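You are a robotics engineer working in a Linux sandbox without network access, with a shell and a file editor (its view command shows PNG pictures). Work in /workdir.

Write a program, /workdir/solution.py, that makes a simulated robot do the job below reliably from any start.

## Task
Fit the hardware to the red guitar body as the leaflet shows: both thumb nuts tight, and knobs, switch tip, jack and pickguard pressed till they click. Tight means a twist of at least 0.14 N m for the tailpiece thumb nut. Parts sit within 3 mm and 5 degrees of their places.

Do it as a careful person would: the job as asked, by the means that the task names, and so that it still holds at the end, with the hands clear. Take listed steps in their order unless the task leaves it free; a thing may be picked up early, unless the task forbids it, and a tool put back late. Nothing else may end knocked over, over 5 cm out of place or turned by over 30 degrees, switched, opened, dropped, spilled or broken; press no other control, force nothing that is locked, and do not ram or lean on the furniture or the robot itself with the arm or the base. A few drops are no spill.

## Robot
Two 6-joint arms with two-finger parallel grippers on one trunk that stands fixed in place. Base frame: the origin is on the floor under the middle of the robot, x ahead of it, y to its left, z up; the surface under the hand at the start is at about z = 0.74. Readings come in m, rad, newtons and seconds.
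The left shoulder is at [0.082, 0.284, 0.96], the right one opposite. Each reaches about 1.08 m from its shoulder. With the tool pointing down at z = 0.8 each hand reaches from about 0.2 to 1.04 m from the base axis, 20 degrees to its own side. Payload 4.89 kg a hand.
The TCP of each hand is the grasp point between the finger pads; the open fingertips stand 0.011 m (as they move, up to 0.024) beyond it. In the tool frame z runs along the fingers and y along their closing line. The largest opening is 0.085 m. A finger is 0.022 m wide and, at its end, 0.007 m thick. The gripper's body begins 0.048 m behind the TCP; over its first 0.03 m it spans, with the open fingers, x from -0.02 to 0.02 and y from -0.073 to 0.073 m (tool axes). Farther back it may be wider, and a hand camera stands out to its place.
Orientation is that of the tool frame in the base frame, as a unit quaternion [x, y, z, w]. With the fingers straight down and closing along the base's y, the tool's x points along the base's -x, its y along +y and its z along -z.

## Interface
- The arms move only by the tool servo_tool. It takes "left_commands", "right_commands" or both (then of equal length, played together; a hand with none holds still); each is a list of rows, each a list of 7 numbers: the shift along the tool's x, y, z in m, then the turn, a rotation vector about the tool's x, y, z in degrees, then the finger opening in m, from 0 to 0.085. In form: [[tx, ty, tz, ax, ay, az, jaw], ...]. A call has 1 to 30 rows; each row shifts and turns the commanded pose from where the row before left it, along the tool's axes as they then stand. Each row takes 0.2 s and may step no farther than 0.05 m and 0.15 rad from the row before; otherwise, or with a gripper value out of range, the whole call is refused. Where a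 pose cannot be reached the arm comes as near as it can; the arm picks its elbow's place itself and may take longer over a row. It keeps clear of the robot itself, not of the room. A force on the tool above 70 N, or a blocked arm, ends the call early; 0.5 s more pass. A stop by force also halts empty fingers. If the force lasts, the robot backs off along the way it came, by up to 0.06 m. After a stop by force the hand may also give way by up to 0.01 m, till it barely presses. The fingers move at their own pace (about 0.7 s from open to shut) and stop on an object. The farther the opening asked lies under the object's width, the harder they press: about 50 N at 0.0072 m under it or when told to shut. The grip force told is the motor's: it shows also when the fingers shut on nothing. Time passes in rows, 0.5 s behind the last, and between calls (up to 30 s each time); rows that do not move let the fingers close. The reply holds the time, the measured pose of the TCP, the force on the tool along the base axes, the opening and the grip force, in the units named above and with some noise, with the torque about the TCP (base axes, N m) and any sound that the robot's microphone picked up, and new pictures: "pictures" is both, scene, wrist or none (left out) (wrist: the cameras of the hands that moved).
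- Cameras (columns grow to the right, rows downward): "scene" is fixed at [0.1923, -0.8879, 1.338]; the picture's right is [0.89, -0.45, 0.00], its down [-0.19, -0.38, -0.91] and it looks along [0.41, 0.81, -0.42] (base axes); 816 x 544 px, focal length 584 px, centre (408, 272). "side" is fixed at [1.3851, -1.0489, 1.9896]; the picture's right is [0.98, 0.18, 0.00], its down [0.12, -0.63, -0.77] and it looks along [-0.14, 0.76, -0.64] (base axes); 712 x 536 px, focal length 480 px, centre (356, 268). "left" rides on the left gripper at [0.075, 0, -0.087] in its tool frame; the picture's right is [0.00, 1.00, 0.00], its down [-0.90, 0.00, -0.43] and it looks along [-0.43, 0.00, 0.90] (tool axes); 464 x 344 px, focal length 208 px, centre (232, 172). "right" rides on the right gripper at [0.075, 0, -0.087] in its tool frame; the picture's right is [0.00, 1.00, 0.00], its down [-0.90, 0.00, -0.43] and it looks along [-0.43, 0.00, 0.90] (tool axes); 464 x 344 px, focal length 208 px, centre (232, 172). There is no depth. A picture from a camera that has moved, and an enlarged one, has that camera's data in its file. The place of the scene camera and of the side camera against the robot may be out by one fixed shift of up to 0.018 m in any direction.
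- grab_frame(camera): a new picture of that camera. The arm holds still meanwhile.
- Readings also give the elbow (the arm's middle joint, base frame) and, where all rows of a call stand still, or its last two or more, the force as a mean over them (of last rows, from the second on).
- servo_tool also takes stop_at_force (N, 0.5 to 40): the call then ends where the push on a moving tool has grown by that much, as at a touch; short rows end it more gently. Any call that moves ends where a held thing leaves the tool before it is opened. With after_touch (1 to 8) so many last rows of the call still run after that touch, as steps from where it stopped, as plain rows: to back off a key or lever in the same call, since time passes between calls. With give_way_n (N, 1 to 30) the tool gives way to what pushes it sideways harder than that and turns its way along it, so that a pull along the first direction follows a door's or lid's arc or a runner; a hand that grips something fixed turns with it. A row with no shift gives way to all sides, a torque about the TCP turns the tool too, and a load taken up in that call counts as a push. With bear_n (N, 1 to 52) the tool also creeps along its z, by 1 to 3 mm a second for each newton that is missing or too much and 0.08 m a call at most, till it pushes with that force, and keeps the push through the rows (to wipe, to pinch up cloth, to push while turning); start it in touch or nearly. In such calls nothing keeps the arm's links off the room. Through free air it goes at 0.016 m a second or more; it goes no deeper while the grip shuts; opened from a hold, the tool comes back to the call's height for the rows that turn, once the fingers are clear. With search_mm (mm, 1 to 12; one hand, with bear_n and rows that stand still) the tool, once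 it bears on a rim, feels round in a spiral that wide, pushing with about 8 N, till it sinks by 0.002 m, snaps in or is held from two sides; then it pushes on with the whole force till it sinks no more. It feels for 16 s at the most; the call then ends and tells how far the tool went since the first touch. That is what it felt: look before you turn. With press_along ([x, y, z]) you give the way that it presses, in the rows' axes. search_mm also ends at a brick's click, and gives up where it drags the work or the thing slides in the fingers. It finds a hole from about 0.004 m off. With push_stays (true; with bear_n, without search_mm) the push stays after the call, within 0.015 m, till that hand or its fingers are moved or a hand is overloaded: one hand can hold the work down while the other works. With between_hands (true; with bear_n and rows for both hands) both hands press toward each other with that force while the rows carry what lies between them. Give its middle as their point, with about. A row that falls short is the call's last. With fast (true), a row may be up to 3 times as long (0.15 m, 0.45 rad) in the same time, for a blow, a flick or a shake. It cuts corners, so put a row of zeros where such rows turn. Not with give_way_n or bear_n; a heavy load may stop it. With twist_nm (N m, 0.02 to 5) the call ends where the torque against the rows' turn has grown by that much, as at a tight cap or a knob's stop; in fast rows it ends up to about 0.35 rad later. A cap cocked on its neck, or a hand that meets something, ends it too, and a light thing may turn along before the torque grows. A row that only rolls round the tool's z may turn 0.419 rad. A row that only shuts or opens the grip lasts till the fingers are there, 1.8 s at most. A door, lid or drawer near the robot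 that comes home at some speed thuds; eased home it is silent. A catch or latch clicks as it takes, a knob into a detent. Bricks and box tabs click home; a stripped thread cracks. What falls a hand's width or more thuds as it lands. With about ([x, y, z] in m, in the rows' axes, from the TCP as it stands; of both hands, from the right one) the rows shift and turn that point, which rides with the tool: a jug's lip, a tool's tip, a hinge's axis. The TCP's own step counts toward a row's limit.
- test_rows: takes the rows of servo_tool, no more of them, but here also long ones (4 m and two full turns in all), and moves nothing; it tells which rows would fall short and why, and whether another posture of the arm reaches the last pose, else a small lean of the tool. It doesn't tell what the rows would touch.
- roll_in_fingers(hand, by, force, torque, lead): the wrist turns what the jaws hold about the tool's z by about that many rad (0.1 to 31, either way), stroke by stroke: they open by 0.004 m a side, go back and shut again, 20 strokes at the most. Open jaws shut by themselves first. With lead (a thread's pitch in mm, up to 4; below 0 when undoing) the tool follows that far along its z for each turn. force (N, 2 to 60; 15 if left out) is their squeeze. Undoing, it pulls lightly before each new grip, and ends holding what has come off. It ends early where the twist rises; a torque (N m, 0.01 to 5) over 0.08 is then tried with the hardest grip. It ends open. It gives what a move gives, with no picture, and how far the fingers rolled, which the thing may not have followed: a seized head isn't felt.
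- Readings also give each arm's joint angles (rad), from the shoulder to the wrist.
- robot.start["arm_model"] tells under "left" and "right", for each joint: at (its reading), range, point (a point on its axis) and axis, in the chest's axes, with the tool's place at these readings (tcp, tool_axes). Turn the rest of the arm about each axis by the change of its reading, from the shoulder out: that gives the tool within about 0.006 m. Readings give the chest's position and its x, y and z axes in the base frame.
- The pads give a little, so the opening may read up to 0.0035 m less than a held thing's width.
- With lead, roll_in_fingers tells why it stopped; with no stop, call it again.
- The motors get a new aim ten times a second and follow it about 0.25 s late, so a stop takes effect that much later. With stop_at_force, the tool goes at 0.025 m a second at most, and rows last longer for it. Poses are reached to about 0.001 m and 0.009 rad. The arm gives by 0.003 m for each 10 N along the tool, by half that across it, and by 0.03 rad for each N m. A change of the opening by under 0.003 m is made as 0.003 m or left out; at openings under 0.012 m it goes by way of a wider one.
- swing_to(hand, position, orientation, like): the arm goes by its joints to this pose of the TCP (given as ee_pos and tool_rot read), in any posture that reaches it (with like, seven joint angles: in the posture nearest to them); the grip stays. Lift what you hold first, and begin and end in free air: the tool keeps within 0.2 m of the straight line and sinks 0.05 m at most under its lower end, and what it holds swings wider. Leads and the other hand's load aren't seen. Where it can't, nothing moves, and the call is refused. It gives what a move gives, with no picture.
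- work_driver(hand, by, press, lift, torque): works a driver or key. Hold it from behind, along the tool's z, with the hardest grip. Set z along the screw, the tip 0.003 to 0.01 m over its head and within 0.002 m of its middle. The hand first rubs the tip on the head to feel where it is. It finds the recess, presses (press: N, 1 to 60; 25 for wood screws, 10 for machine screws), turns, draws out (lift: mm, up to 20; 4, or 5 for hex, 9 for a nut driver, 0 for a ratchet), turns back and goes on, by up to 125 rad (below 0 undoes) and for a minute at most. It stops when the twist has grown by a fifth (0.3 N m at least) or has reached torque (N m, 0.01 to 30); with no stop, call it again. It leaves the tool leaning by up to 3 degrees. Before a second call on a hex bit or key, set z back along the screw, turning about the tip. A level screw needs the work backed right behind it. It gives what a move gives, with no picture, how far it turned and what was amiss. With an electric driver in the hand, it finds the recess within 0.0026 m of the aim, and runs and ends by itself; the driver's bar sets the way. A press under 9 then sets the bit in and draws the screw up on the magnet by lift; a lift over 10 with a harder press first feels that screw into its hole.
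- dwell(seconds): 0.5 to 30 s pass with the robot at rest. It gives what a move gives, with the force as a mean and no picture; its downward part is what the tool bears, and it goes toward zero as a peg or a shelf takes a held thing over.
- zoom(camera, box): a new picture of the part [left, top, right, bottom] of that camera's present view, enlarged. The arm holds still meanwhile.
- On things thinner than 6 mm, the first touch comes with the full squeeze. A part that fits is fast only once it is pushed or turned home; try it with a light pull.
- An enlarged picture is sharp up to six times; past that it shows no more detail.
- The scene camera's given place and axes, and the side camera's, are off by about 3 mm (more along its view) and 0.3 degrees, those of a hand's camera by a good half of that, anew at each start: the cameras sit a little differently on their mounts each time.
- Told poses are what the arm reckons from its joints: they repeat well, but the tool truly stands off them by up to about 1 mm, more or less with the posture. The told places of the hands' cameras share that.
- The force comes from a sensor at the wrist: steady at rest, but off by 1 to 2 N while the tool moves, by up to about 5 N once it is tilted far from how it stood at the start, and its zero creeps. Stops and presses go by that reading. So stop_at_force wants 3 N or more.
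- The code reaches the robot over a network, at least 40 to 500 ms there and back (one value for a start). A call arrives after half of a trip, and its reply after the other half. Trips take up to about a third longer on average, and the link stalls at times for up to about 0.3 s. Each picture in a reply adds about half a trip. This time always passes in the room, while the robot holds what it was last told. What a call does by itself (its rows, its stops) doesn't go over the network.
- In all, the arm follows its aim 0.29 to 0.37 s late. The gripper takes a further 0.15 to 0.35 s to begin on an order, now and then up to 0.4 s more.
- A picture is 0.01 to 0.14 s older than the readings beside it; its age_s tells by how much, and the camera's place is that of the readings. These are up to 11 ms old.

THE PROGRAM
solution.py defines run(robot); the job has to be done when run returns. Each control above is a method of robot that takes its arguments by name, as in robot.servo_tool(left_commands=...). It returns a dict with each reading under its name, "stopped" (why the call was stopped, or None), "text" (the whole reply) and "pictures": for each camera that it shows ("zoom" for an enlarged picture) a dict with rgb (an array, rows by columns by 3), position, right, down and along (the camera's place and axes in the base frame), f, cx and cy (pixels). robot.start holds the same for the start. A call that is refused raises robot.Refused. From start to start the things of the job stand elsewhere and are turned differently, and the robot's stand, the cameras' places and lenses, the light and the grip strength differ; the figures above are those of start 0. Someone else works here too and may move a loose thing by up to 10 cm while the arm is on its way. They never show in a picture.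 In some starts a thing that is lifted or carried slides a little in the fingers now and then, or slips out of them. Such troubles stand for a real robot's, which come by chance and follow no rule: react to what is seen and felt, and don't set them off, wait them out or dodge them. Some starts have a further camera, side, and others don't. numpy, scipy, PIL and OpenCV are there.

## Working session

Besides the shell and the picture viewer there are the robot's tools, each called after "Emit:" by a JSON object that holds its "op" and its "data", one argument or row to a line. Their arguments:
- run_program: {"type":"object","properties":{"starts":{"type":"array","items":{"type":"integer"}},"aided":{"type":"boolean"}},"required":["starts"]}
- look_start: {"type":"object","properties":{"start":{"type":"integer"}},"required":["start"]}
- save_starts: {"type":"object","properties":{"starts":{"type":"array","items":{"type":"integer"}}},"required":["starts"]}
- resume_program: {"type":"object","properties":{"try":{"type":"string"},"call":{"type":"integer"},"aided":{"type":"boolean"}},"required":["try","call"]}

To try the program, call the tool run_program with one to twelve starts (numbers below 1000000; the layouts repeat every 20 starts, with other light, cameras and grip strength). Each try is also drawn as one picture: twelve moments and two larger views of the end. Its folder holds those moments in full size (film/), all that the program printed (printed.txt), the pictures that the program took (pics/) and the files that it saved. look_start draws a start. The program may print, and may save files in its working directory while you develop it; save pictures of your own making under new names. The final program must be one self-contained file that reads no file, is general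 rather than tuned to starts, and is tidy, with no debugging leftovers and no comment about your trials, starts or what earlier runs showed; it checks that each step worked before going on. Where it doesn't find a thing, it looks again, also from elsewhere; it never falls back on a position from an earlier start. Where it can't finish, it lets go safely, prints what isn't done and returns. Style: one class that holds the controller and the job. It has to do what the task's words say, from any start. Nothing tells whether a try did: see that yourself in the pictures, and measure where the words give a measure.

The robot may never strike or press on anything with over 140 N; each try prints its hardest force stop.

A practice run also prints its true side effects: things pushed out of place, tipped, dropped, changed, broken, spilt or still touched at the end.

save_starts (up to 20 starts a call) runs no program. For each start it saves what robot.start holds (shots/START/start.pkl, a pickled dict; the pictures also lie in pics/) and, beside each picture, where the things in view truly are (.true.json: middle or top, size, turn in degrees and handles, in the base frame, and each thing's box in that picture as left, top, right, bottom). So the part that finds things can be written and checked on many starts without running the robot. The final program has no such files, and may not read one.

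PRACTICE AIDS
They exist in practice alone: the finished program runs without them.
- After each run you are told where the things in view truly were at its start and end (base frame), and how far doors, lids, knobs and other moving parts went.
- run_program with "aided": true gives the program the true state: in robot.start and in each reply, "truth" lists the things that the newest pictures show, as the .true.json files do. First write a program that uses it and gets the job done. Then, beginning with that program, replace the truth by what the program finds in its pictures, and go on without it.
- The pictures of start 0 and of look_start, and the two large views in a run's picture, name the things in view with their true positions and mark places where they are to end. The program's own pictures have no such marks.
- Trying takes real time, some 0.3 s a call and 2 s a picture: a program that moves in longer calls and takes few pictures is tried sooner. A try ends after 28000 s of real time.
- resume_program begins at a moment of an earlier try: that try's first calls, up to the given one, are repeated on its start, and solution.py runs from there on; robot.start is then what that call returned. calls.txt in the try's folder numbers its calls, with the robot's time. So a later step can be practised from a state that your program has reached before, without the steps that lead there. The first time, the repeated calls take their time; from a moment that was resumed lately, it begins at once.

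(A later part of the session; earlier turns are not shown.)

```bash
cd /workdir && cat src/e_fit.py src/f_find.py
```

```text
    # ------------------------------------------------------------ fitting models to pictures

    @staticmethod
    def smoothed(view, step):
        if step not in view.blurred:
            view.blurred[step] = cv2.GaussianBlur(np.ascontiguousarray(view.rgb), (0, 0), 0.75 * step)
        return view.blurred[step]

    @staticmethod
    def edges_in(view, model, pose):
        """Indices of the model's edge points that lie in the picture and show."""
        back = inverse(pose)
        blockers = [moved(back, shape) for shape in view.blockers]
        index = visible_edges(model, place(back, view.pose[:3, 3]), blockers)
        pixels = project(view, place(pose, model.points[index]))
        return index[((pixels > 3) & (pixels < np.array(view.rgb.shape[1::-1]) - 3)).all(axis=1)]

    @staticmethod
    def covered(views, pose, shapes):
        """Copies of the pictures in which these shapes, at this pose, hide what lies behind them."""
        blockers = [moved(pose, shape) for shape in shapes]
        return [SimpleNamespace(**{**vars(view), "blockers": view.blockers + blockers}) for view in views]

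    def match_edges(self, view, model, pose, index, reach):
        """Looks across each model edge, as far as reach, for the picture's edge.

        Gives the points, their gaps to the edges found (m), the gaps' gradients
        with respect to the points, and how clear each edge is (0 to 1).
        """
        points = place(pose, model.points[index])
        local = place(inverse(view.pose), points)
        pixels = project(view, points)
        along = unit(project(view, points + 1e-4 * model.tangents[index] @ pose[:3, :3].T) - pixels)
        across = along[:, ::-1] * [1, -1]
        grain = local[:, 2] / view.f
        span = max(reach / np.median(grain), 2.0)
        step = int(2 ** np.clip(np.round(np.log2(span / 7)), 0, 3))
        offsets = np.arange(-np.ceil(span / step) - 2, np.ceil(span / step) + 3) * step
        line = pixels[:, None] + offsets[:, None] * across[:, None]
        image = self.smoothed(view, step)
        profile = sum(sample(image, line + k * step * along[:, None]) for k in (-1.5, 0, 1.5)) / 3
        light = np.linalg.norm(profile[:, 1:-1], axis=2)
        slope = np.linalg.norm(profile[:, 2:] - profile[:, :-2], axis=2) / np.sqrt(0.25 + light / 300)
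        left, middle, right = slope[:, :-2], slope[:, 1:-1], slope[:, 2:]
        clear = np.where((middle >= left) & (middle > right), middle ** 2 / (middle ** 2 + 14 ** 2), 0)
        bias = np.exp(-1.5 * (offsets[2:-2] / span) ** 2) * (middle + 1) ** 0.15
        best = np.arange(len(points)), (clear * bias).argmax(axis=1)
        bend = np.minimum(left[best] - 2 * middle[best] + right[best], -1e-6)
        found = offsets[2:-2][best[1]] + step * np.clip(0.5 * (left[best] - right[best]) / bend, -0.5, 0.5)
        gradient = np.c_[across, -(across * local[:, :2]).sum(axis=1) / local[:, 2]] @ view.pose[:3, :3].T
        return SimpleNamespace(points=points, gap=found * grain, gradient=gradient, clear=clear[best],
                               length=model.length[index], grain=grain)

    @staticmethod
    def normal_equations(match, jacobian, reach):
        """Robust least squares terms; each 4 mm of edge counts as one reading."""
        noise = 0.3 * reach + 0.3 * match.grain
        weight = match.clear * match.length / (4 * MM) / noise ** 2 / (1 + (match.gap / noise) ** 2) ** 1.5
        return jacobian.T @ (jacobian * weight[:, None]), jacobian.T @ (weight * match.gap)

    def fit(self, model, pose, views, reaches=(2.5, 1.6, 1.0, 0.6, 0.4), prior=None):
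        """Refines a pose by the pictures' edges.

        prior is (pose, axes, spreads): the expected pose, and its spread in three
        shifts (mm) and three turns (degrees) about those axes.
        """
        expected, axes, spreads = prior or (pose, np.eye(3), (8, 8, 8, 20, 20, 20))
        scaled = np.kron(np.eye(2), axes.T) / (np.array(spreads) * np.repeat([MM, np.pi / 180], 3))[:, None]
        stiffness = scaled.T @ scaled
        for reach in reaches:
            shown = [self.edges_in(view, model, pose) for view in views]
            for _ in range(3):
                error = np.r_[expected[:3, 3] - pose[:3, 3], rotvec(expected[:3, :3] @ pose[:3, :3].T)]
                lhs, rhs = stiffness.copy(), stiffness @ error
                for view, index in zip(views, shown):
                    if len(index):
                        match = self.match_edges(view, model, pose, index, reach * MM)
                        jacobian = np.c_[match.gradient, np.cross(match.points - pose[:3, 3], match.gradient)]
                        a, b = self.normal_equations(match, jacobian, reach * MM)
                        lhs, rhs = lhs + a, rhs + b
                change = 1.3 * np.linalg.solve(lhs, rhs)
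                pose = frame(pose[:3, 3] + change[:3], spin(change[3:]) @ pose[:3, :3])
        return pose

    def best_fit(self, model, seeds, views, reaches, spreads=(8, 8, 8, 20, 20, 20)):
        """Refines each of the seeds and returns the best result: the share of its edges confirmed, and its pose."""
        poses = [self.fit(model, seed, views, reaches, (seed, np.eye(3), spreads)) for seed in seeds]
        return max(((self.agreement(model, pose, views)[0], pose) for pose in poses), key=lambda one: one[0])

    def agreement(self, model, pose, views):
        """The share of the model's visible edges that the pictures confirm, and their length per view."""
        confirmed = total = 0.0
        for view in views:
            index = self.edges_in(view, model, pose)
            if len(index):
                match = self.match_edges(view, model, pose, index, 0.5 * MM)
                near = np.exp(-0.5 * (match.gap / (0.2 * MM + 0.55 * match.grain)) ** 2)
                confirmed += (match.length * match.clear * near).sum()
                total += match.length.sum()
        return confirmed / max(total, 1e-9), total / len(views)

    # ------------------------------------------------------------ searching pictures

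    def edge_pixels(self, view):
        """The picture's edges: their pixels, their directions and how clear they are."""
        image = self.smoothed(view, 1).astype(np.float32)
        dx, dy = (cv2.Sobel(image, cv2.CV_32F, *order) / 4 for order in ((1, 0), (0, 1)))
        xx, xy, yy = (dx * dx).sum(axis=2), (dx * dy).sum(axis=2), (dy * dy).sum(axis=2)
        slope = np.sqrt((xx + yy) / (0.25 + np.linalg.norm(image, axis=2) / 300))
        heading = np.arctan2(2 * xy, xx - yy) / 2
        across = np.dstack([np.cos(heading), np.sin(heading)])
        pixels = np.indices(slope.shape)[::-1].transpose(1, 2, 0) + 0.5
        ridge = (slope > 8) & (slope >= sample(slope, pixels + across)) & (slope > sample(slope, pixels - across))
        return pixels[ridge], across[ridge][:, ::-1] * [1, -1], slope[ridge] ** 2 / (slope[ridge] ** 2 + 14 ** 2)

    def chart(self, views, middle, half, grain):
        """Lays the edges of pictures taken from one place out on the level square round middle.

        The chart has a layer of edge evidence for each of eight directions.
        """
        size, corner = int(2 * half / grain), middle[:2] - half
        layers, seen = np.zeros((8, size, size), np.uint8), np.zeros((size, size), np.uint8)
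        for view in views:
            border = np.array([(0, 0), (1, 0), (1, 1), (0, 1)]) * view.rgb.shape[1::-1]
            outline = ((on_level(view, border, middle[2])[:, :2] - corner) / grain).clip(-9999, 9999)
            cv2.fillPoly(seen, [outline[:, ::-1].astype(np.int32)], 1)
            pixels, along, clear = view.edges = view.edges or self.edge_pixels(view)
            points = on_level(view, pixels, middle[2])[:, :2]
            cells = np.floor((points - corner) / grain).astype(int)
            layer = direction_layer(on_level(view, pixels + along, middle[2])[:, :2] - points)
            inside = ((cells >= 0) & (cells < size)).all(axis=1)
            np.maximum.at(layers, (layer[inside], *cells[inside].T), (255 * clear[inside]).astype(np.uint8))
        for layer in layers:
            layer[:] = np.max([share * cv2.dilate(layer, np.ones((width, width), np.uint8))
                               for share, width in ((1, 1), (0.85, 3), (0.45, 5))], axis=0)
        layers = np.maximum(layers, ndimage.maximum_filter1d(layers, 3, axis=0, mode="wrap") // 4 * 3)
        busy = 0.4 * layers.mean(axis=0)
        for layer in layers:
            layer[:] = np.rint(LEVELS * np.where(seen, (layer - busy) / 222, 0.2).clip(0, 1))
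        return SimpleNamespace(eye=views[0].pose[:3, 3], level=middle[2], corner=corner, grain=grain, layers=layers)

    def colour_map(self, views, ground):
        """The colours that pictures show at a grid of points, and which of the points they show."""
        rgb, seen = np.zeros(ground.shape, np.float32), np.zeros(ground.shape[:2], bool)
        for view in views:
            pixels = project(view, ground)
            inside = ((pixels > 0) & (pixels < view.rgb.shape[1::-1])).all(axis=2)
            rgb[inside] = sample(self.smoothed(view, 1), pixels)[inside]
            seen |= inside
        return rgb, seen

    def erase_known(self, view):
        """Drops the picture's edges that belong to things already found, so that they mislead no more."""
        known = np.zeros(view.rgb.shape[:2], np.uint8)

        def outline(points):
            return project(view, points).clip(-9999, 9999).astype(np.int32)

        for points in [self.clutter["stand"][::7]] + [place(part.pose, part.kind.corners) for part in self.loose]:
            cv2.fillConvexPoly(known, cv2.convexHull(outline(points)), 1)
        cv2.polylines(known, [outline(place(self.bench, at_height(BOARD_OUTLINE, BOARD_LEVEL / MM) * MM))], True, 1)
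        known = cv2.dilate(known | cord_coloured(view.rgb), np.ones((5, 5), np.uint8))
        edges = view.edges or self.edge_pixels(view)
        view.edges = tuple(column[known[tuple(edges[0].astype(int).T[::-1])] == 0] for column in edges)

    @staticmethod
    def outlines(kind, sights):
        """For each direction of sight, in the part's axes, evenly spread points of the edges that show."""
        nearest = (sights @ SIGHTS.T).argmax(axis=1)
        for k in set(nearest) - set(kind.outlines):
            index = visible_edges(kind.model, (0.25 + 3 * kind.radius) * SIGHTS[k])
            run = np.cumsum(kind.model.length[index])
            kind.outlines[k] = index[np.searchsorted(run, (np.arange(PROBES) + 0.5) / PROBES * run[-1])]
        return np.array([kind.outlines[k] for k in nearest])

    def match_outlines(self, kind, chart, rotations, centres):
        """Edge evidence for the part in each attitude, at each shift within a window round its centre."""
        index = self.outlines(kind, np.einsum("nij,ni->nj", rotations, unit(chart.eye - centres)))
        rays = kind.model.points[index] @ rotations.transpose(0, 2, 1) + (centres - chart.eye)[:, None]
        tangents = kind.model.tangents[index] @ rotations.transpose(0, 2, 1)
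        layer = direction_layer(tangents[..., :2] - rays[..., :2] * tangents[..., 2:] / rays[..., 2:])
        points = chart.eye[:2] + rays[..., :2] * (chart.level - chart.eye[2]) / rays[..., 2:]
        cells = np.floor((points - chart.corner) / chart.grain).astype(int) - WINDOW // 2
        windows = np.lib.stride_tricks.sliding_window_view(chart.layers, (WINDOW, WINDOW), axis=(1, 2))
        cells = cells.clip(0, windows.shape[1] - 1)
        total = np.zeros((len(rotations), WINDOW, WINDOW), np.uint8)
        for k in range(PROBES):
            total += windows[layer[:, k], cells[:, k, 0], cells[:, k, 1]]
        return total

    def best_matches(self, kind, charts, spot, rotations, count=1):
        """The best few (evidence, pose) of a part that rests on the spot's level, in the window round it."""
        centres = spot - (rotations[:, 2] @ kind.corners.T).min(axis=1)[:, None] * UP
        evidence = np.zeros((len(rotations), WINDOW, WINDOW), np.uint16)
        for chart in charts:
            evidence += self.match_outlines(kind, chart, rotations, centres)
            peaks = evidence.reshape(len(rotations), -1).max(axis=1)
            keep = np.argsort(-peaks)[:max(len(peaks) // 4, 12 * count)]
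            evidence, rotations, centres = evidence[keep], rotations[keep], centres[keep]
        matches = []
        for grid, rotation, centre in zip(evidence, rotations, centres):
            if len(matches) < count and all(unlike(kind, rotation, pose[:3, :3]) for _, pose in matches):
                shift = (np.array(np.unravel_index(grid.argmax(), grid.shape)) - WINDOW // 2) * charts[0].grain
                matches.append((grid.max() / (LEVELS * PROBES * len(charts)),
                                frame(centre + np.r_[shift, 0], rotation)))
        return matches

    def floors(self, point, radius):
        """The levels on which a part at this place may rest."""
        heights = self.terrain.ground[self.cells(point + radius * SIGHTS[::5])]
        levels, counts = np.unique(heights.round(3), return_counts=True)
        return levels[counts > 2]

    @staticmethod
    def shows(view, point):
        pixel = project(view, point)
        return bool(((pixel > 0) & (pixel < view.rgb.shape[1::-1])).all())

    def has_colour(self, kind, pose, views):
        """Whether the part's main body shows in its kind's colour."""
        shape = kind.model.solids[0]
        corners = shape.corners[np.linspace(0, len(shape.corners) - 1, 24).astype(int)]
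        points = place(pose, shape.centre + 0.65 * (corners - shape.centre))
        colours = [sample(self.smoothed(view, 1), project(view, point)[None, None])[0, 0]
                   for view in views for point in points if self.shows(view, point)]
        return bool(colours) and bool(coloured(np.median(colours, axis=0)[None, None], *kind.colour)[0, 0])

    def footing(self, kind, pose):
        """How far the part floats over the ground, and how far its middle overhangs the points it rests on."""
        points = place(pose, kind.skin)
        least, most = (points[:, 2] - ground[self.cells(points)] for ground in self.terrain.ground_limits[::-1])
        gap = np.clip(0, np.partition(least, 3)[3], np.partition(most, 3)[3])
        contacts = cv2.convexHull((points[least < gap + 1.5 * MM, :2] / MM).astype(np.float32))
        return gap, max(-cv2.pointPolygonTest(contacts, tuple(pose[:2, 3] / MM), True), 0) * MM

    def rate(self, kind, pose, views):
        """A sighting: a pose weighed by the edges that it explains and by how likely a part is to lie so."""
        share, length = self.agreement(kind.model, pose, views)
        length *= len(views) / len({view.pose[:3, 3].round(2).tobytes() for view in views})
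        gap, overhang = self.footing(kind, pose)
        doubt = min(max(abs(gap) - 2.5 * MM, 0) / 0.03, 0.15) + min(overhang / 0.04, 0.1)
        doubt += kind.upright_bias * min(1 - pose[2, 2], 1.5)
        return SimpleNamespace(kind=kind, pose=pose, share=share, sure=False,
                               rating=(share - 0.3) * min(length / kind.edge_length, 1.2) - doubt)

    def best_stations(self, stations, point):
        """The numbers of the nearest three places from which a picture shows the point."""
        showing = [k for k, views in enumerate(stations) if any(self.shows(view, point) for view in views)]
        return sorted(showing, key=lambda k: np.linalg.norm(stations[k][0].pose[:3, 3] - point))[:3]

    @staticmethod
    def rocked(kind, pose):
        """The poses that a long part takes as either end is raised or lowered."""
        axis = unit(np.cross(UP, pose[:3, 0]))
        pivots = [frame(place(pose, (end * kind.radius, 0, 0))) for end in (0.8, -0.8)]
        return [pivot @ frame(rotation=spin(axis * np.radians(degrees))) @ inverse(pivot) @ pose
                for pivot in pivots for degrees in (4, -4, 8, -8)]

    def refine(self, kind, seeds, views, spreads=(6, 6, 2, 5, 5, 10)):
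        """Fits each seed to the pictures and returns the best sighting."""
        poses = [self.fit(kind.model, seed, views, (2.5, 1.5, 0.9, 0.6), (seed, np.eye(3), spreads)) for seed in seeds]
        return max((self.rate(kind, pose, views) for pose in poses), key=lambda one: one.rating)

    def identify(self, kind, stations, point, spread=0.0):
        """The best sighting of a part of this kind near the point, or as much farther off as spread, or None."""
        stations = [[view for view in stations[k]
                     if any(self.shows(view, point + kind.radius * sight) for sight in SIGHTS[::10])]
                    for k in self.best_stations(stations, point)]
        charts = [self.chart(views, point, kind.radius + spread + 0.03, 0.8 * MM) for views in stations]
        spots = [np.r_[spot, level] for spot in lattice(point[:2] - spread, point[:2] + spread, 0.025)
                 for level in self.floors(np.r_[spot, 0], kind.radius)]
        views, seeds = sum(stations, []), []
        for rotations, count in ((kind.upright, 1), (kind.likely, 2), (kind.possible, 4)):
            matches = [match for spot in spots for match in self.best_matches(kind, charts, spot, rotations, count)]
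            seeds += [pose for _, pose in sorted(matches, key=lambda match: -match[0])[:count * (2 if spread else 1)]]
        best, flat = self.refine(kind, seeds, views), self.refine(kind, seeds[:1], views, (6, 6, 1, 0.2, 0.2, 10))
        if not kind.round and 0.36 < best.share < GOOD_FIT:
            best = self.refine(kind, [best.pose, *self.rocked(kind, best.pose)], views)
        flat.rating += 0.04
        best = max(best, flat, key=lambda one: one.rating)
        return best if best.share > 0.42 and best.rating > 0.04 and self.has_colour(kind, best.pose, views) else None

    def candidates(self, kind, stations, matches, tried):
        """Yields the vacant places not tried yet that look like this kind of part, the likeliest first."""
        mistaken = [point for other, point in self.mistaken if other is kind]
        for evidence, pose in sorted(matches, key=lambda match: -match[0]):
            point = pose[:3, 3]
            views = sum((stations[k] for k in self.best_stations(stations, point)), [])
            if (evidence > 0.33 and all(np.linalg.norm(point - other) > 0.016 for other in tried + mistaken)
                    and self.is_vacant(kind, pose, 10 * MM) and self.has_colour(kind, pose, views)):
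                tried.append(point)
                yield point

    def is_vacant(self, kind, pose, tolerance):
        """Whether a part could lie so without cutting deeply into anything on the map."""
        points = place(pose, kind.skin)
        cells = self.cells(points)
        depth = np.maximum(self.terrain.things[cells] - 2 * MM, self.terrain.ground[cells] - tolerance) - points[:, 2]
        return (depth > 0).mean() < 0.2

    def on_body(self, point):
        return self.terrain.ground[self.cells(point)] > self.bench[2, 3] - 0.01

    def may_lie(self, kind, point):
        """A part is looked for on the body only if one of its kind was lost there."""
        near = kind is self.lost.kind and np.linalg.norm((point - self.lost.point)[:2]) < 0.12
        return near or not self.on_body(point)

    def rough_matches(self, kind, spots):
        """Yields the best match at each spot for each level on which the part may rest there."""
        for spot, charts in spots:
            levels = self.floors(spot, max(kind.radius, 0.02))
            for level in levels[levels < self.bench[2, 3] - 0.01 * (1 if kind is not self.lost.kind else -1)]:
                rotations = kind.propped if level < levels[-1] else kind.likely
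                for evidence, pose in self.best_matches(kind, charts, np.r_[spot[:2], level], rotations):
                    if self.may_lie(kind, pose[:3, 3]):
                        yield evidence, pose

    def busy_spots(self, stations, spots):
        """Pairs each of the spots at which edges show with the charts that show it best."""
        charts = [self.chart(views, np.r_[views[0].pose[:2, 3] + (0.15, 0), spots[0, 2]], 0.42, 1.3 * MM)
                  for views in stations]
        paired = [(spot, [charts[k] for k in self.best_stations(stations, spot)]) for spot in spots
                  if self.terrain.near[self.cells(spot)] < self.bench[2, 3] + 0.03]
        return [(spot, chosen) for spot, chosen in paired if any(self.has_edges(chart, spot) for chart in chosen)]

    def find_parts(self, stations, spots):
        """Looks round the spots for all things that are not accounted for, the plain cases first."""
        tried = {name: [] for name in self.kinds}
        for extra in (1, 3, 8):
            self.assign(CLEAR)
            kinds = [kind for kind in self.kinds.values() if self.missing(kind) and (kind.grips or extra < 8)]
            if extra > 1:
                for view in sum(stations, []):
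                    self.erase_known(view)
            busy = self.busy_spots(stations, spots) if kinds else []
            for kind in kinds:
                points = self.candidates(kind, stations, list(self.rough_matches(kind, busy)), tried[kind.name])
                found = [self.identify(kind, stations, point)
                         for point in itertools.islice(points, self.missing(kind) + extra)]
                self.sightings += [one for one in found if one and self.may_lie(kind, one.pose[:3, 3])]
        self.assign()

    @staticmethod
    def weight(sighting):
        return sighting.sure + sighting.share + sighting.rating + 0.3 * sighting.kind.edge_length

    def assign(self, least=0.0):
        """Picks the best sightings that go together as the loose things on the table."""
        self.loose = []
        self.map_terrain()
        for one in sorted(self.sightings, key=self.weight, reverse=True):
            wanted = self.wanted(one.kind) > sum(part.kind is one.kind for part in self.loose)
            if one.sure or (wanted and one.rating > least and self.is_vacant(one.kind, one.pose, 6 * MM)):
                self.loose.append(one)
                self.map_terrain()

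    @staticmethod
    def has_edges(chart, spot):
        row, column = ((spot[:2] - chart.corner) / chart.grain).astype(int)
        return (chart.layers[:, max(row - 28, 0):row + 28, max(column - 28, 0):column + 28] >= LEVELS - 1).sum() > 20

    def wanted(self, kind):
        """How many of this kind may still lie about."""
        count = sum(step.kind is kind and step.fitted is None for step in self.steps) if kind.grips else 8
        return count - sum(held.kind is kind for held in self.held.values() if held)

    def missing(self, kind):
        """How many of this kind have not been seen clearly."""
        clear = sum(part.kind is kind and part.rating > CLEAR for part in self.loose)
        return max(self.wanted(kind) - clear, 0)

    def find_cords(self, stations, spots):
        """Points on the patch cords: the strong colours that all stations show on the bare table."""
        ground = level_grid(spots.min(axis=0) - 0.1, spots.max(axis=0) + 0.1, 2 * MM,
                            self.bench[2, 3] + TABLE_LEVEL + 5 * MM)
        colours, seen = zip(*[self.colour_map(views, ground) for views in stations])
        votes = sum(ndimage.binary_dilation(cord_coloured(rgb)) for rgb in colours)
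        points = ground[votes >= np.maximum(np.sum(seen, axis=0), 2)]
        return points[self.terrain.far[self.cells(points)] < points[:, 2] + 0.003]

    def find_large(self, kind, views, spots, rotations):
        """The best (share, pose) for a large thing that stands at one of the spots."""
        middle = (spots.min(axis=0) + spots.max(axis=0)) / 2
        charts = [self.chart([view], middle, np.abs(spots - middle).max() + 0.3, 2.2 * MM) for view in views]
        matches = [match for spot in spots for match in self.best_matches(kind, charts, spot, rotations)]
        seeds = [pose for _, pose in sorted(matches, key=lambda match: -match[0])[:4]]
        return self.best_fit(kind.model, seeds, views, (8, 5, 3, 2, 1.2), (20, 20, 8, 0.2, 0.2, 5))

    def find_body(self, views):
        """Finds the body at the largest red patch of the pictures; tells whether it is there."""
        ground = level_grid((0.3, -0.5), (1.25, 0.5), 4 * MM, TABLE_HEIGHT - TABLE_LEVEL)
        rgb = self.colour_map(views, ground)[0]
        red = coloured(rgb, (0, 0.6, 0.3), (14, 1, 1)) | coloured(rgb, (345, 0.6, 0.3), (360, 1, 1))
        labels, count = ndimage.label(ndimage.binary_opening(red, iterations=3))
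        if not count:
            return False
        centre = ground[labels == 1 + np.bincount(labels[labels > 0] - 1).argmax()].mean(axis=0)
        spots = centre + lattice((-0.06, -0.06, 0), (0.06, 0.06, 0), 0.06)
        body = shape_of("body", body_drawing(), 2.0, corners=np.zeros((1, 3)))
        share, pose = self.find_large(body, views, spots, bar_attitudes((0,), (0,), 1.5, 360))
        if share > 0.4:
            self.body = pose
        return share > 0.4

    def find_stand(self, views):
        """Finds the leaflet's stand behind the board and returns points all over it, or None."""
        spots = place(self.bench, at_height(lattice((-0.13, 0.2), (0.13, 0.32), 0.065), TABLE_LEVEL + 3 * MM))
        rotations = np.array([self.bench[:3, :3] @ turn("z", yaw) for yaw in range(-35, 36)])
        share, pose = self.find_large(shape_of("stand", stand_drawing(110), 4.0), views, spots, rotations)
        if share < 0.35:
            return None
        ground = lattice((-0.213, -0.003), (0.213, 0.195), 2.5 * MM)
        return place(pose, np.c_[ground, np.minimum(0.012 + ground[:, 1] * np.tan(np.radians(63)), 0.27)])

    def find_bench(self, views):
        """Finds the board under the body and the stand behind it; tells whether they are there."""
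        prior = (levelled(self.body), np.eye(3), (20, 20, 0.1, 0.01, 0.01, 5))
        board = edge_model(board_drawing(), 4.0)
        self.bench = levelled(self.fit(board, prior[0], views, (16, 10, 6, 3, 2, 1.2), prior))
        self.map_ground()
        stand = self.find_stand(views)
        if stand is not None:
            self.clutter["stand"] = stand
            self.map_terrain()
        return stand is not None
```

```bash
cd /workdir && cat src/g_plan.py
```

```text
    # ------------------------------------------------------------ the room on the table

    @staticmethod
    def cells(points):
        """The terrain map's rows and columns, one a millimetre, under these points."""
        index = np.rint((np.asarray(points)[..., :2] - MAP_CORNER) / MM).astype(int).clip(0, MAP_SIZE - 1)
        return index[..., 0], index[..., 1]

    def map_ground(self):
        """Maps the heights of table, board and body, also with their edges drawn in and pushed out a little."""
        level = self.bench[2, 3]
        ground = np.full(MAP_SIZE, level + TABLE_LEVEL, np.float32)
        slabs = [(self.bench, BOARD_OUTLINE, BOARD_LEVEL)]
        slabs += [(self.bench, outline, BOARD_LEVEL + height * MM) for outline, height in FIXTURES]
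        for pose, outline, top in slabs + [(self.body, BODY_OUTLINE, 0.0)]:
            rows, columns = self.cells(place(pose, at_height(outline, 0) * MM))
            cv2.fillPoly(ground, [np.c_[columns, rows].astype(np.int32)], float(level + top))
        limits = [grow(ground, np.ones((5, 5), np.uint8)) for grow in (cv2.erode, cv2.dilate)]
        self.terrain = SimpleNamespace(ground=ground, ground_limits=limits)

    def map_terrain(self, without=None):
        """Maps the height of all that is known on the table, but for one part."""
        fittings = self.body_on_map()
        clouds = [*self.clutter.values(), place(fittings, self.body_skin)]
        clouds += [place(part.pose, part.kind.skin) for part in self.loose if part is not without]
        clouds += [place(fittings @ step.fitted, step.kind.skin) for step in self.steps if step.fitted is not None]
        points, terrain = np.vstack(clouds), self.terrain
        things = np.zeros(MAP_SIZE, np.float32)
        np.maximum.at(things, self.cells(points), points[:, 2].astype(np.float32))
        heights = np.maximum(things, terrain.ground)
        terrain.things, terrain.near, terrain.wide, terrain.far = (
            cv2.dilate(layer, np.ones((size, size), np.uint8))
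            for layer, size in ((things, 3), (heights, 3), (heights, 7), (heights, 19)))

    def body_on_map(self):
        return shifted(self.body, (self.bench[2, 3] - self.body[2, 3]) * UP)

    def height_over(self, heights, poses, points):
        """For each pose, how far the lowest of the points placed by it lies above a map."""
        lows = []
        for first in range(0, len(poses), 500):
            some = poses[first:first + 500]
            world = points @ some[:, :3, :3].transpose(0, 2, 1) + some[:, None, :3, 3]
            lows.append((world[..., 2] - heights[self.cells(world)]).min(axis=1))
        return np.concatenate(lows)

    def room(self, tools, opening, wide=False):
        """The clearance under the hand at each tool pose."""
        fingers, rest = hand_points(opening)
        return np.minimum(self.height_over(self.terrain.wide if wide else self.terrain.near, tools, fingers),
                          self.height_over(self.terrain.far, tools, rest) - 3 * MM)

    def room_on_way(self, hand, tools):
        """The clearance of the hand and its load in passing, with an allowance for parts not seen yet."""
        held = self.held[hand]
        points = np.vstack(hand_points(held.width if held else max(self.jaw[hand], self.opening(hand))))
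        if held:
            points = np.vstack([points, place(held.pose, held.kind.skin[::4])])
        return self.height_over(np.maximum(self.terrain.far, self.bench[2, 3] - 0.01), tools, points)

    def way_is_free(self, tool, opening, direction):
        tools = np.array([shifted(tool, direction * far) for far in (0.005, 0.012, 0.022, 0.04)])
        return self.room(tools, opening).min() > 0

    def can_reach(self, hand, *tools):
        for tool in tools:
            key = (hand, *np.rint(tool[:3, 3] / 0.008), *np.rint(tool[:3, ::2].ravel() / 0.06))
            if key not in self.reachable:
                self.reachable[key] = self.solve(hand, tool) is not None
            if not self.reachable[key]:
                return False
        return True

    def can_take(self, hand, tool, spread):
        """Whether the hand can come up to this grip along its fingers, and lift from there."""
        back = -tool[:3, 2]
        return (self.can_reach(hand, tool, shifted(tool, 0.04 * back), shifted(tool, 0.05 * UP))
                and self.way_is_free(tool, spread, back))

    # ------------------------------------------------------------ choosing grips

    @staticmethod
    def lean_cost(tools):
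        lean = np.degrees(np.arccos(np.clip(-tools[..., 2, 2], -1, 1)))
        return np.where(lean < 62, lean / 25 + (lean / 45) ** 4, np.inf)

    def yaw_cost(self, hand, tools):
        """Favours the camera on the robot's side of the hand."""
        outward = unit((tools[..., :3, 3] - self.shoulder(hand))[..., :2])
        return 0.4 * (1 + (tools[..., :2, 0] * outward).sum(axis=-1))

    def pick_options(self, part):
        """The grips for which there is room round the part: their indices, tool poses, openings and costs."""
        grips = part.kind.grips
        gap = self.height_over(self.terrain.ground, part.pose[None], part.kind.skin)[0]
        tools = shifted(part.pose, -gap * UP if abs(gap) < 3 * MM else 0) @ grips.approach
        costs = grips.cost + self.lean_cost(tools)
        spreads = np.zeros(len(costs))
        sizes = np.c_[grips.width, grips.span].round(3)
        for width, span in np.unique(sizes, axis=0):
            index = np.flatnonzero((sizes == (width, span)).all(axis=1) & np.isfinite(costs))
            if len(index):
                pads = np.vstack([lattice(*box, 1.0) for box in hand_boxes(width)[:4]])
                index = index[self.height_over(self.terrain.ground, tools[index], pads) > 0.4 * MM]
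            for extra, wide, cost in ((14, True, 0), (8, True, 0.7), (8, False, 2), (4, False, 4)):
                if len(index):
                    free = self.room(tools[index], span + extra * MM, wide) > 0.4 * MM
                    spreads[index[free]] = span + extra * MM
                    costs[index[free]] += cost
                    index = index[~free]
        for tool in self.tried_grips:
            alike = (np.einsum("nij,ij->n", tools[:, :3, :3], tool[:3, :3]) > 2.9)
            costs[alike & (np.linalg.norm(tools[:, :3, 3] - tool[:3, 3], axis=1) < 0.012)] += 3
        index = np.flatnonzero(spreads)
        return index, tools[index], spreads[index], costs[index]

    def seat_of(self, step):
        """Where the step's part belongs, in the body's axes; knobs and tip go by the plate as it was fitted."""
        plate = next(other for other in self.steps if other.kind.name == "control plate")
        if step.kind.name in ("knob", "switch tip") and plate.fitted is not None:
            return plate.fitted @ inverse(plate.seat) @ step.seat
        return step.seat

    def seating(self, hand, step, grip, width):
        """The best way round to seat a part held by this grip: (cost, turn, way left at release), or None."""
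        kind = step.kind
        spins = [turn("z", around) for around in range(0, 360, 15)] if kind.round else [np.eye(3)]
        turns = np.array([frame(rotation=one @ other) for one in spins for other in kind.turns])
        tools = self.body_on_map() @ self.seat_of(step) @ turns @ grip
        costs = kind.cocks * self.lean_cost(tools) + self.yaw_cost(hand, tools)
        if kind.screws:
            centred = np.linalg.norm(inverse(grip)[:2, 3]) < 1.5 * MM
            costs[(tools[:, 2, 2] > -np.cos(np.radians(4))) | (not centred)] = np.inf
        index = np.flatnonzero(np.isfinite(costs))
        if not len(index):
            return None
        short = np.maximum(0.5 * MM - self.room(tools[index], width + 6 * MM), 0)
        cramped = self.room(tools[index], width + 6 * MM, True) + short < 0
        costs = costs[index] + short / (2 * MM) + 2 * cramped
        for k in np.argsort(costs):
            tool = tools[index[k]]
            if short[k] < 0.35 * kind.entry * MM and self.can_reach(hand, tool, shifted(tool, 0.04 * UP)):
                return SimpleNamespace(cost=costs[k], turn=turns[index[k]], short=short[k])
        return None

    def attitudes(self, kind, grips, widths, lying):
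        """For each grip the best way to set the part down: its pose over a floor at z = 0, and the cost.

        The part ends upright or, if lying is set, on its side. It may be let go
        leaning a little, or just above the floor, where the fingers need the room.
        """
        ups = [UP, -UP][:1 + (kind.name == "thumb nut")]
        if lying:
            sides = unit(np.cross(grips[:, :3, 1], UP)) if kind.round else np.array([0.0, 1, 0])
            ups = [sides, -sides]
        corners = np.vstack([lattice(*box, 1.0) for box in hand_boxes(np.median(widths) + 4 * MM)])
        corners[32:] += 0.006 * np.sign(corners[32:]) * [1, 1, 0]
        best = np.full(len(grips), np.inf), np.tile(np.eye(4), (len(grips), 1, 1))
        for up, lean in itertools.product(ups, range(0, kind.steady + 1, 10)):
            up = np.broadcast_to(up, (len(grips), 3))
            toward = unit(-grips[:, :3, 2] + up * (up * grips[:, :3, 2]).sum(axis=1, keepdims=True) + 1e-6)
            z = unit(up * np.cos(np.radians(lean)) + toward * np.sin(np.radians(lean)))
            x = unit(np.cross(grips[:, :3, 1], z))
            poses = np.tile(np.eye(4), (len(grips), 1, 1))
            poses[:, :3, :3] = np.stack([x, np.cross(z, x), z], axis=1)
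            poses[:, 2, 3] = -(z @ kind.corners.T).min(axis=1)
            tools = poses @ grips
            drop = np.maximum(0.8 * MM - (tools[:, 2, :3] @ corners.T).min(axis=1) - tools[:, 2, 3], 0)
            poses[:, 2, 3] += drop
            costs = self.lean_cost(tools) + 2 * lean / kind.steady + np.where(drop < 0.012, drop / (1.2 * MM), np.inf)
            better = (costs < best[0]) & (np.abs(grips[:, 2, 1]) < 0.5)
            best[0][better], best[1][better] = costs[better], poses[better]
        return best

    def as_it_lies(self, kind, pose):
        """The attitude of a part in this pose, over a floor at z = 0."""
        rotation = self.bench[:3, :3].T @ pose[:3, :3]
        return frame(-(kind.corners @ rotation[2]).min() * UP, rotation)

    def landing_spots(self, hand, point, step):
        """Free places on the board, best first, from which a hand can take the part on to its seat."""
        spots = place(self.bench, at_height(lattice((-370, -165), (390, 125), 15), BOARD_LEVEL / MM) * MM)
        even = np.abs(self.terrain.near - spots[0, 2]) < 1 * MM
        space = cv2.distanceTransform(even.astype(np.uint8), cv2.DIST_L2, 5)[self.cells(spots)] * MM
        within = {one: np.linalg.norm((np.vstack([spots, (self.body @ step.seat)[:3, 3]]) - self.shoulder(one))[:, :2],
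                                      axis=1) < UPRIGHT_REACH for one in HANDS}
        onward = np.any([within[one][:-1] & within[one][-1] for one in HANDS], axis=0)
        costs = np.linalg.norm(spots - point, axis=1) + 12 * np.maximum(0.05 - space, 0)
        costs += 2.0 * ~onward + 1.0 * ~within[hand][:-1]
        chosen = []
        for k in np.argsort(costs):
            if space[k] > 0.022 and all(np.linalg.norm(spots[k] - other) > 0.04 for other in chosen):
                chosen.append(spots[k])
        return chosen[:6]

    def landing(self, hand, kind, spots, attitude, grip, width, drop=1.5 * MM):
        """The part's pose for letting it go at the first spot that suits, its top toward the robot, or None."""
        skin = kind.skin[::3]
        for spot in spots:
            poses = np.array([frame(spot, self.bench[:3, :3] @ turn("z", around)) @ attitude
                              for around in range(0, 360, 15)])
            rise = np.maximum(-self.height_over(self.terrain.near, poses, skin),
                              0.5 * MM - self.room(poses @ grip, width + 6 * MM, True)).clip(0)
            under = self.terrain.ground[self.cells(skin @ poses[:, :3, :3].transpose(0, 2, 1) + spot)]
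            free = (rise < drop) & (under.min(axis=1) > spot[2] - 1 * MM)
            poses[:, 2, 3] += rise
            tools = poses @ grip
            for k in np.argsort(self.yaw_cost(hand, tools) + rise / (2 * MM) + 1.5 * poses[:, 0, 2]):
                if free[k] and self.can_take(hand, tools[k], width + 6 * MM):
                    return poses[k]
        return None

    @staticmethod
    def hands_clash(giver, width, taker, spread, margin=3 * MM):
        """Whether the hands would touch as one comes up to the part and the other draws back from it."""
        boxes, points = hand_boxes(width + 8 * MM), np.vstack(hand_points(spread))
        between = inverse(giver) @ taker
        poses = [between @ frame(shift) for shift in [(0, 0, 0), (0, 0, -0.02), *TAKER_LOOKS]]
        poses += [shifted(between, (0, 0, back)) for back in (0.02, 0.05)]
        return any(in_boxes(place(pose, points), boxes, margin).any() for pose in poses)

    def meeting(self, giver, kind, spots, grips, widths):
        """The part's pose, low over a free spot, in which both hands reach their grips from their own sides."""
        up = -unit(grips[0][:3, 2] + grips[1][:3, 2])
        left = unit(grips[1][:3, 2] - grips[0][:3, 2]) * SIDE[giver]
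        for spot, yaw, tilt in itertools.product(spots, (0, 25, -25), (0, 15, -15)):
            pose = frame(spot, turn("z", yaw) @ turn("y", tilt) @ np.array([np.cross(left, up), left, up]))
            rooms = [self.room((pose @ grip)[None], width + 0.025, True)[0] for grip, width in zip(grips, widths)]
            pose[2, 3] += 0.018 - min(*rooms, self.height_over(self.terrain.far, pose[None], kind.skin[::4])[0])
            ways = [[pose @ grip @ frame((0, 0, -back)) for back in (0, 0.12)] for grip in grips]
            if (pose[2, 3] < spot[2] + 0.1 and self.can_reach(giver, *ways[0])
                    and self.can_reach(OTHER[giver], *ways[1])):
                return pose
        return None

    def passing(self, giver, step, grip, width, spots):
        """The other hand's best grip for taking the held part over in the air and seating it, or None."""
        kind, taker = step.kind, OTHER[giver]
        grips = kind.grips
        apart = np.degrees(np.arccos(np.clip(grips.pose[:, :3, 2] @ grip[:3, 2], -1, 1)))
        costs = grips.cost + self.lean_cost(grips.pose) + np.maximum(apart - 90, 0) / 20
        costs[(apart < 60) | (apart > 135) | (grips.width < THIN)] = np.inf
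        best = None
        for k in np.argsort(costs)[:1500]:
            if not np.isfinite(costs[k]) or (best and costs[k] >= best.cost):
                break
            spread = grips.width[k] + 14 * MM
            key = (kind.name, taker, k)
            if key not in self.seatings:
                self.seatings[key] = self.seating(taker, step, grips.pose[k], grips.width[k])
            seating = self.seatings[key]
            if seating is None or self.hands_clash(grip, width, grips.pose[k], spread):
                continue
            cost = costs[k] + seating.cost - self.lean_cost(grips.pose[k])
            if best is None or cost < best.cost:
                pose = self.meeting(giver, kind, spots, (grip, grips.pose[k]), (width, grips.width[k]))
                if pose is not None:
                    best = SimpleNamespace(cost=cost, aim="seat", pose=pose, grip=grips.pose[k],
                                           approach=grips.pose[k], width=grips.width[k], spread=spread)
        return best

    def plan(self, part, step, favoured):
        """Chooses hand and grip: straight to the seat if that goes well, else to the board or to the other hand.

        A part that isn't the step's is only set aside. Returns None if the part can't be taken where it lies.
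        """
        self.map_terrain(without=part)
        kind, self.seatings = part.kind, {}
        index, tools, spreads, costs = self.pick_options(part)
        grips, widths = kind.grips.pose[index], kind.grips.width[index]
        if not len(index):
            return None
        leans = np.min([self.lean_cost(frame(rotation=one) @ grips) for one in kind.turns], axis=0)
        onward, attitudes, detour = {"seat": kind.cocks * leans}, {}, DETOUR + 2 * self.detours
        aims = [] if kind.name == "pickguard" else ["upright"]
        if kind.round and not kind.screws and part.pose[2, 2] < -0.5:
            aims.append("lying")
        for aim in aims:
            cost, attitudes[aim] = self.attitudes(kind, grips, widths, aim == "lying")
            onward[aim] = cost + detour + 2 * DETOUR * (aim == "lying")
        if not kind.round:
            onward["pass"] = np.full(len(grips), detour + 2.0)
        onward["aside"] = np.full(len(grips), detour + 4.0 * DETOUR)
        attitudes["aside"] = [self.as_it_lies(kind, part.pose)] * len(grips)
        best = SimpleNamespace(cost=np.inf)
        for aim, hand in itertools.product(onward if kind is step.kind else ["aside"], HANDS):
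            distance = np.linalg.norm(tools[:, :3, 3] - self.shoulder(hand), axis=1)
            bounds = costs + onward[aim] + self.yaw_cost(hand, tools) + 3 * distance - 2 * (hand == favoured)
            spots, tried = None if aim == "seat" else self.landing_spots(hand, part.pose[:3, 3], step), 0
            for k in np.argsort(bounds)[:3000]:
                if bounds[k] >= best.cost or tried > (600 if aim == "seat" else 40):
                    break
                if not self.can_take(hand, tools[k], spreads[k]):
                    continue
                tried += 1
                if aim == "seat":
                    seating = self.seating(hand, step, grips[k], widths[k])
                    cost = bounds[k] - onward[aim][k] + seating.cost if seating else np.inf
                elif aim == "pass":
                    passing = self.passing(hand, step, grips[k], widths[k], spots)
                    cost = bounds[k] + passing.cost - 2 if passing else np.inf
                else:
                    pose = self.landing(hand, kind, spots, attitudes[aim][k], grips[k], widths[k])
                    cost = np.inf if pose is None else bounds[k]
                if cost < best.cost:
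                    best = SimpleNamespace(cost=cost, aim=aim, hand=hand, grip=grips[k], width=widths[k],
                                           approach=kind.grips.approach[index[k]], spread=spreads[k])
        return best if np.isfinite(best.cost) else None

    def taking_cost(self, kind, pose):
        """The cost of the best grip that either hand can get on a part that lies so."""
        _, tools, spreads, costs = self.pick_options(SimpleNamespace(kind=kind, pose=pose))
        return next((costs[k] for k in np.argsort(costs)[:300]
                     if any(self.can_take(hand, tools[k], spreads[k]) for hand in HANDS)), 30)

    def pushing(self, hand, part, shift):
        """The tool's pose, just behind the part, from which the shut fingers can push it by shift, or None."""
        middle, points = part.pose[:3, 3], place(part.pose, part.kind.skin[::2])
        heading = heading_of(middle - self.shoulder(hand))
        for tilt, yaw, roll in itertools.product((0, 15, 30, 45), (0, 30, -30, 60, -60), (0, 90, -90, 180)):
            axes = pointing_down(heading + yaw, tilt) @ turn("z", roll)
            tool = frame(middle - fingertip_reach(0) * axes[:, 2], axes)
            while in_boxes(place(inverse(tool), points), hand_boxes(0), 3 * MM).any():
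                tool = shifted(tool, -shift / 20)
            way = np.array([shifted(tool, share * shift) for share in np.linspace(0, 1, 9)])
            if self.room(way, 0).min() > 0.5 * MM and self.can_reach(hand, tool, way[-1], shifted(tool, 0.04 * UP)):
                return tool
        return None

    def plan_push(self, part):
        """The hand, its first pose and the shift of a push that leaves the part easier to take, or None."""
        self.map_terrain(without=part)
        points, options = place(part.pose, part.kind.skin), []
        for shift in (turn("z", around) @ (PUSH, 0, 0) for around in range(0, 360, 20)):
            way = points + np.linspace(0, 1, 9)[:, None, None] * shift
            caught = (way[..., 2] < self.terrain.near[self.cells(way)] - 2.5 * MM).sum(axis=1)
            offset = (part.pose[:3, 3] + shift - self.bench[:3, 3])[:2]
            if caught.max() <= caught[0] + 2 and (np.abs(offset) < (0.26, 0.5)).all():
                cost = self.taking_cost(part.kind, shifted(part.pose, shift))
                options.append((cost + 10 * np.linalg.norm(offset), shift))
        nearest = self.nearest_hand(part.pose[:3, 3])
        for _, shift in sorted(options, key=lambda option: option[0]):
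            for hand in (nearest, OTHER[nearest]):
                tool = self.pushing(hand, part, shift)
                if tool is not None:
                    return hand, tool, shift
        return None
```

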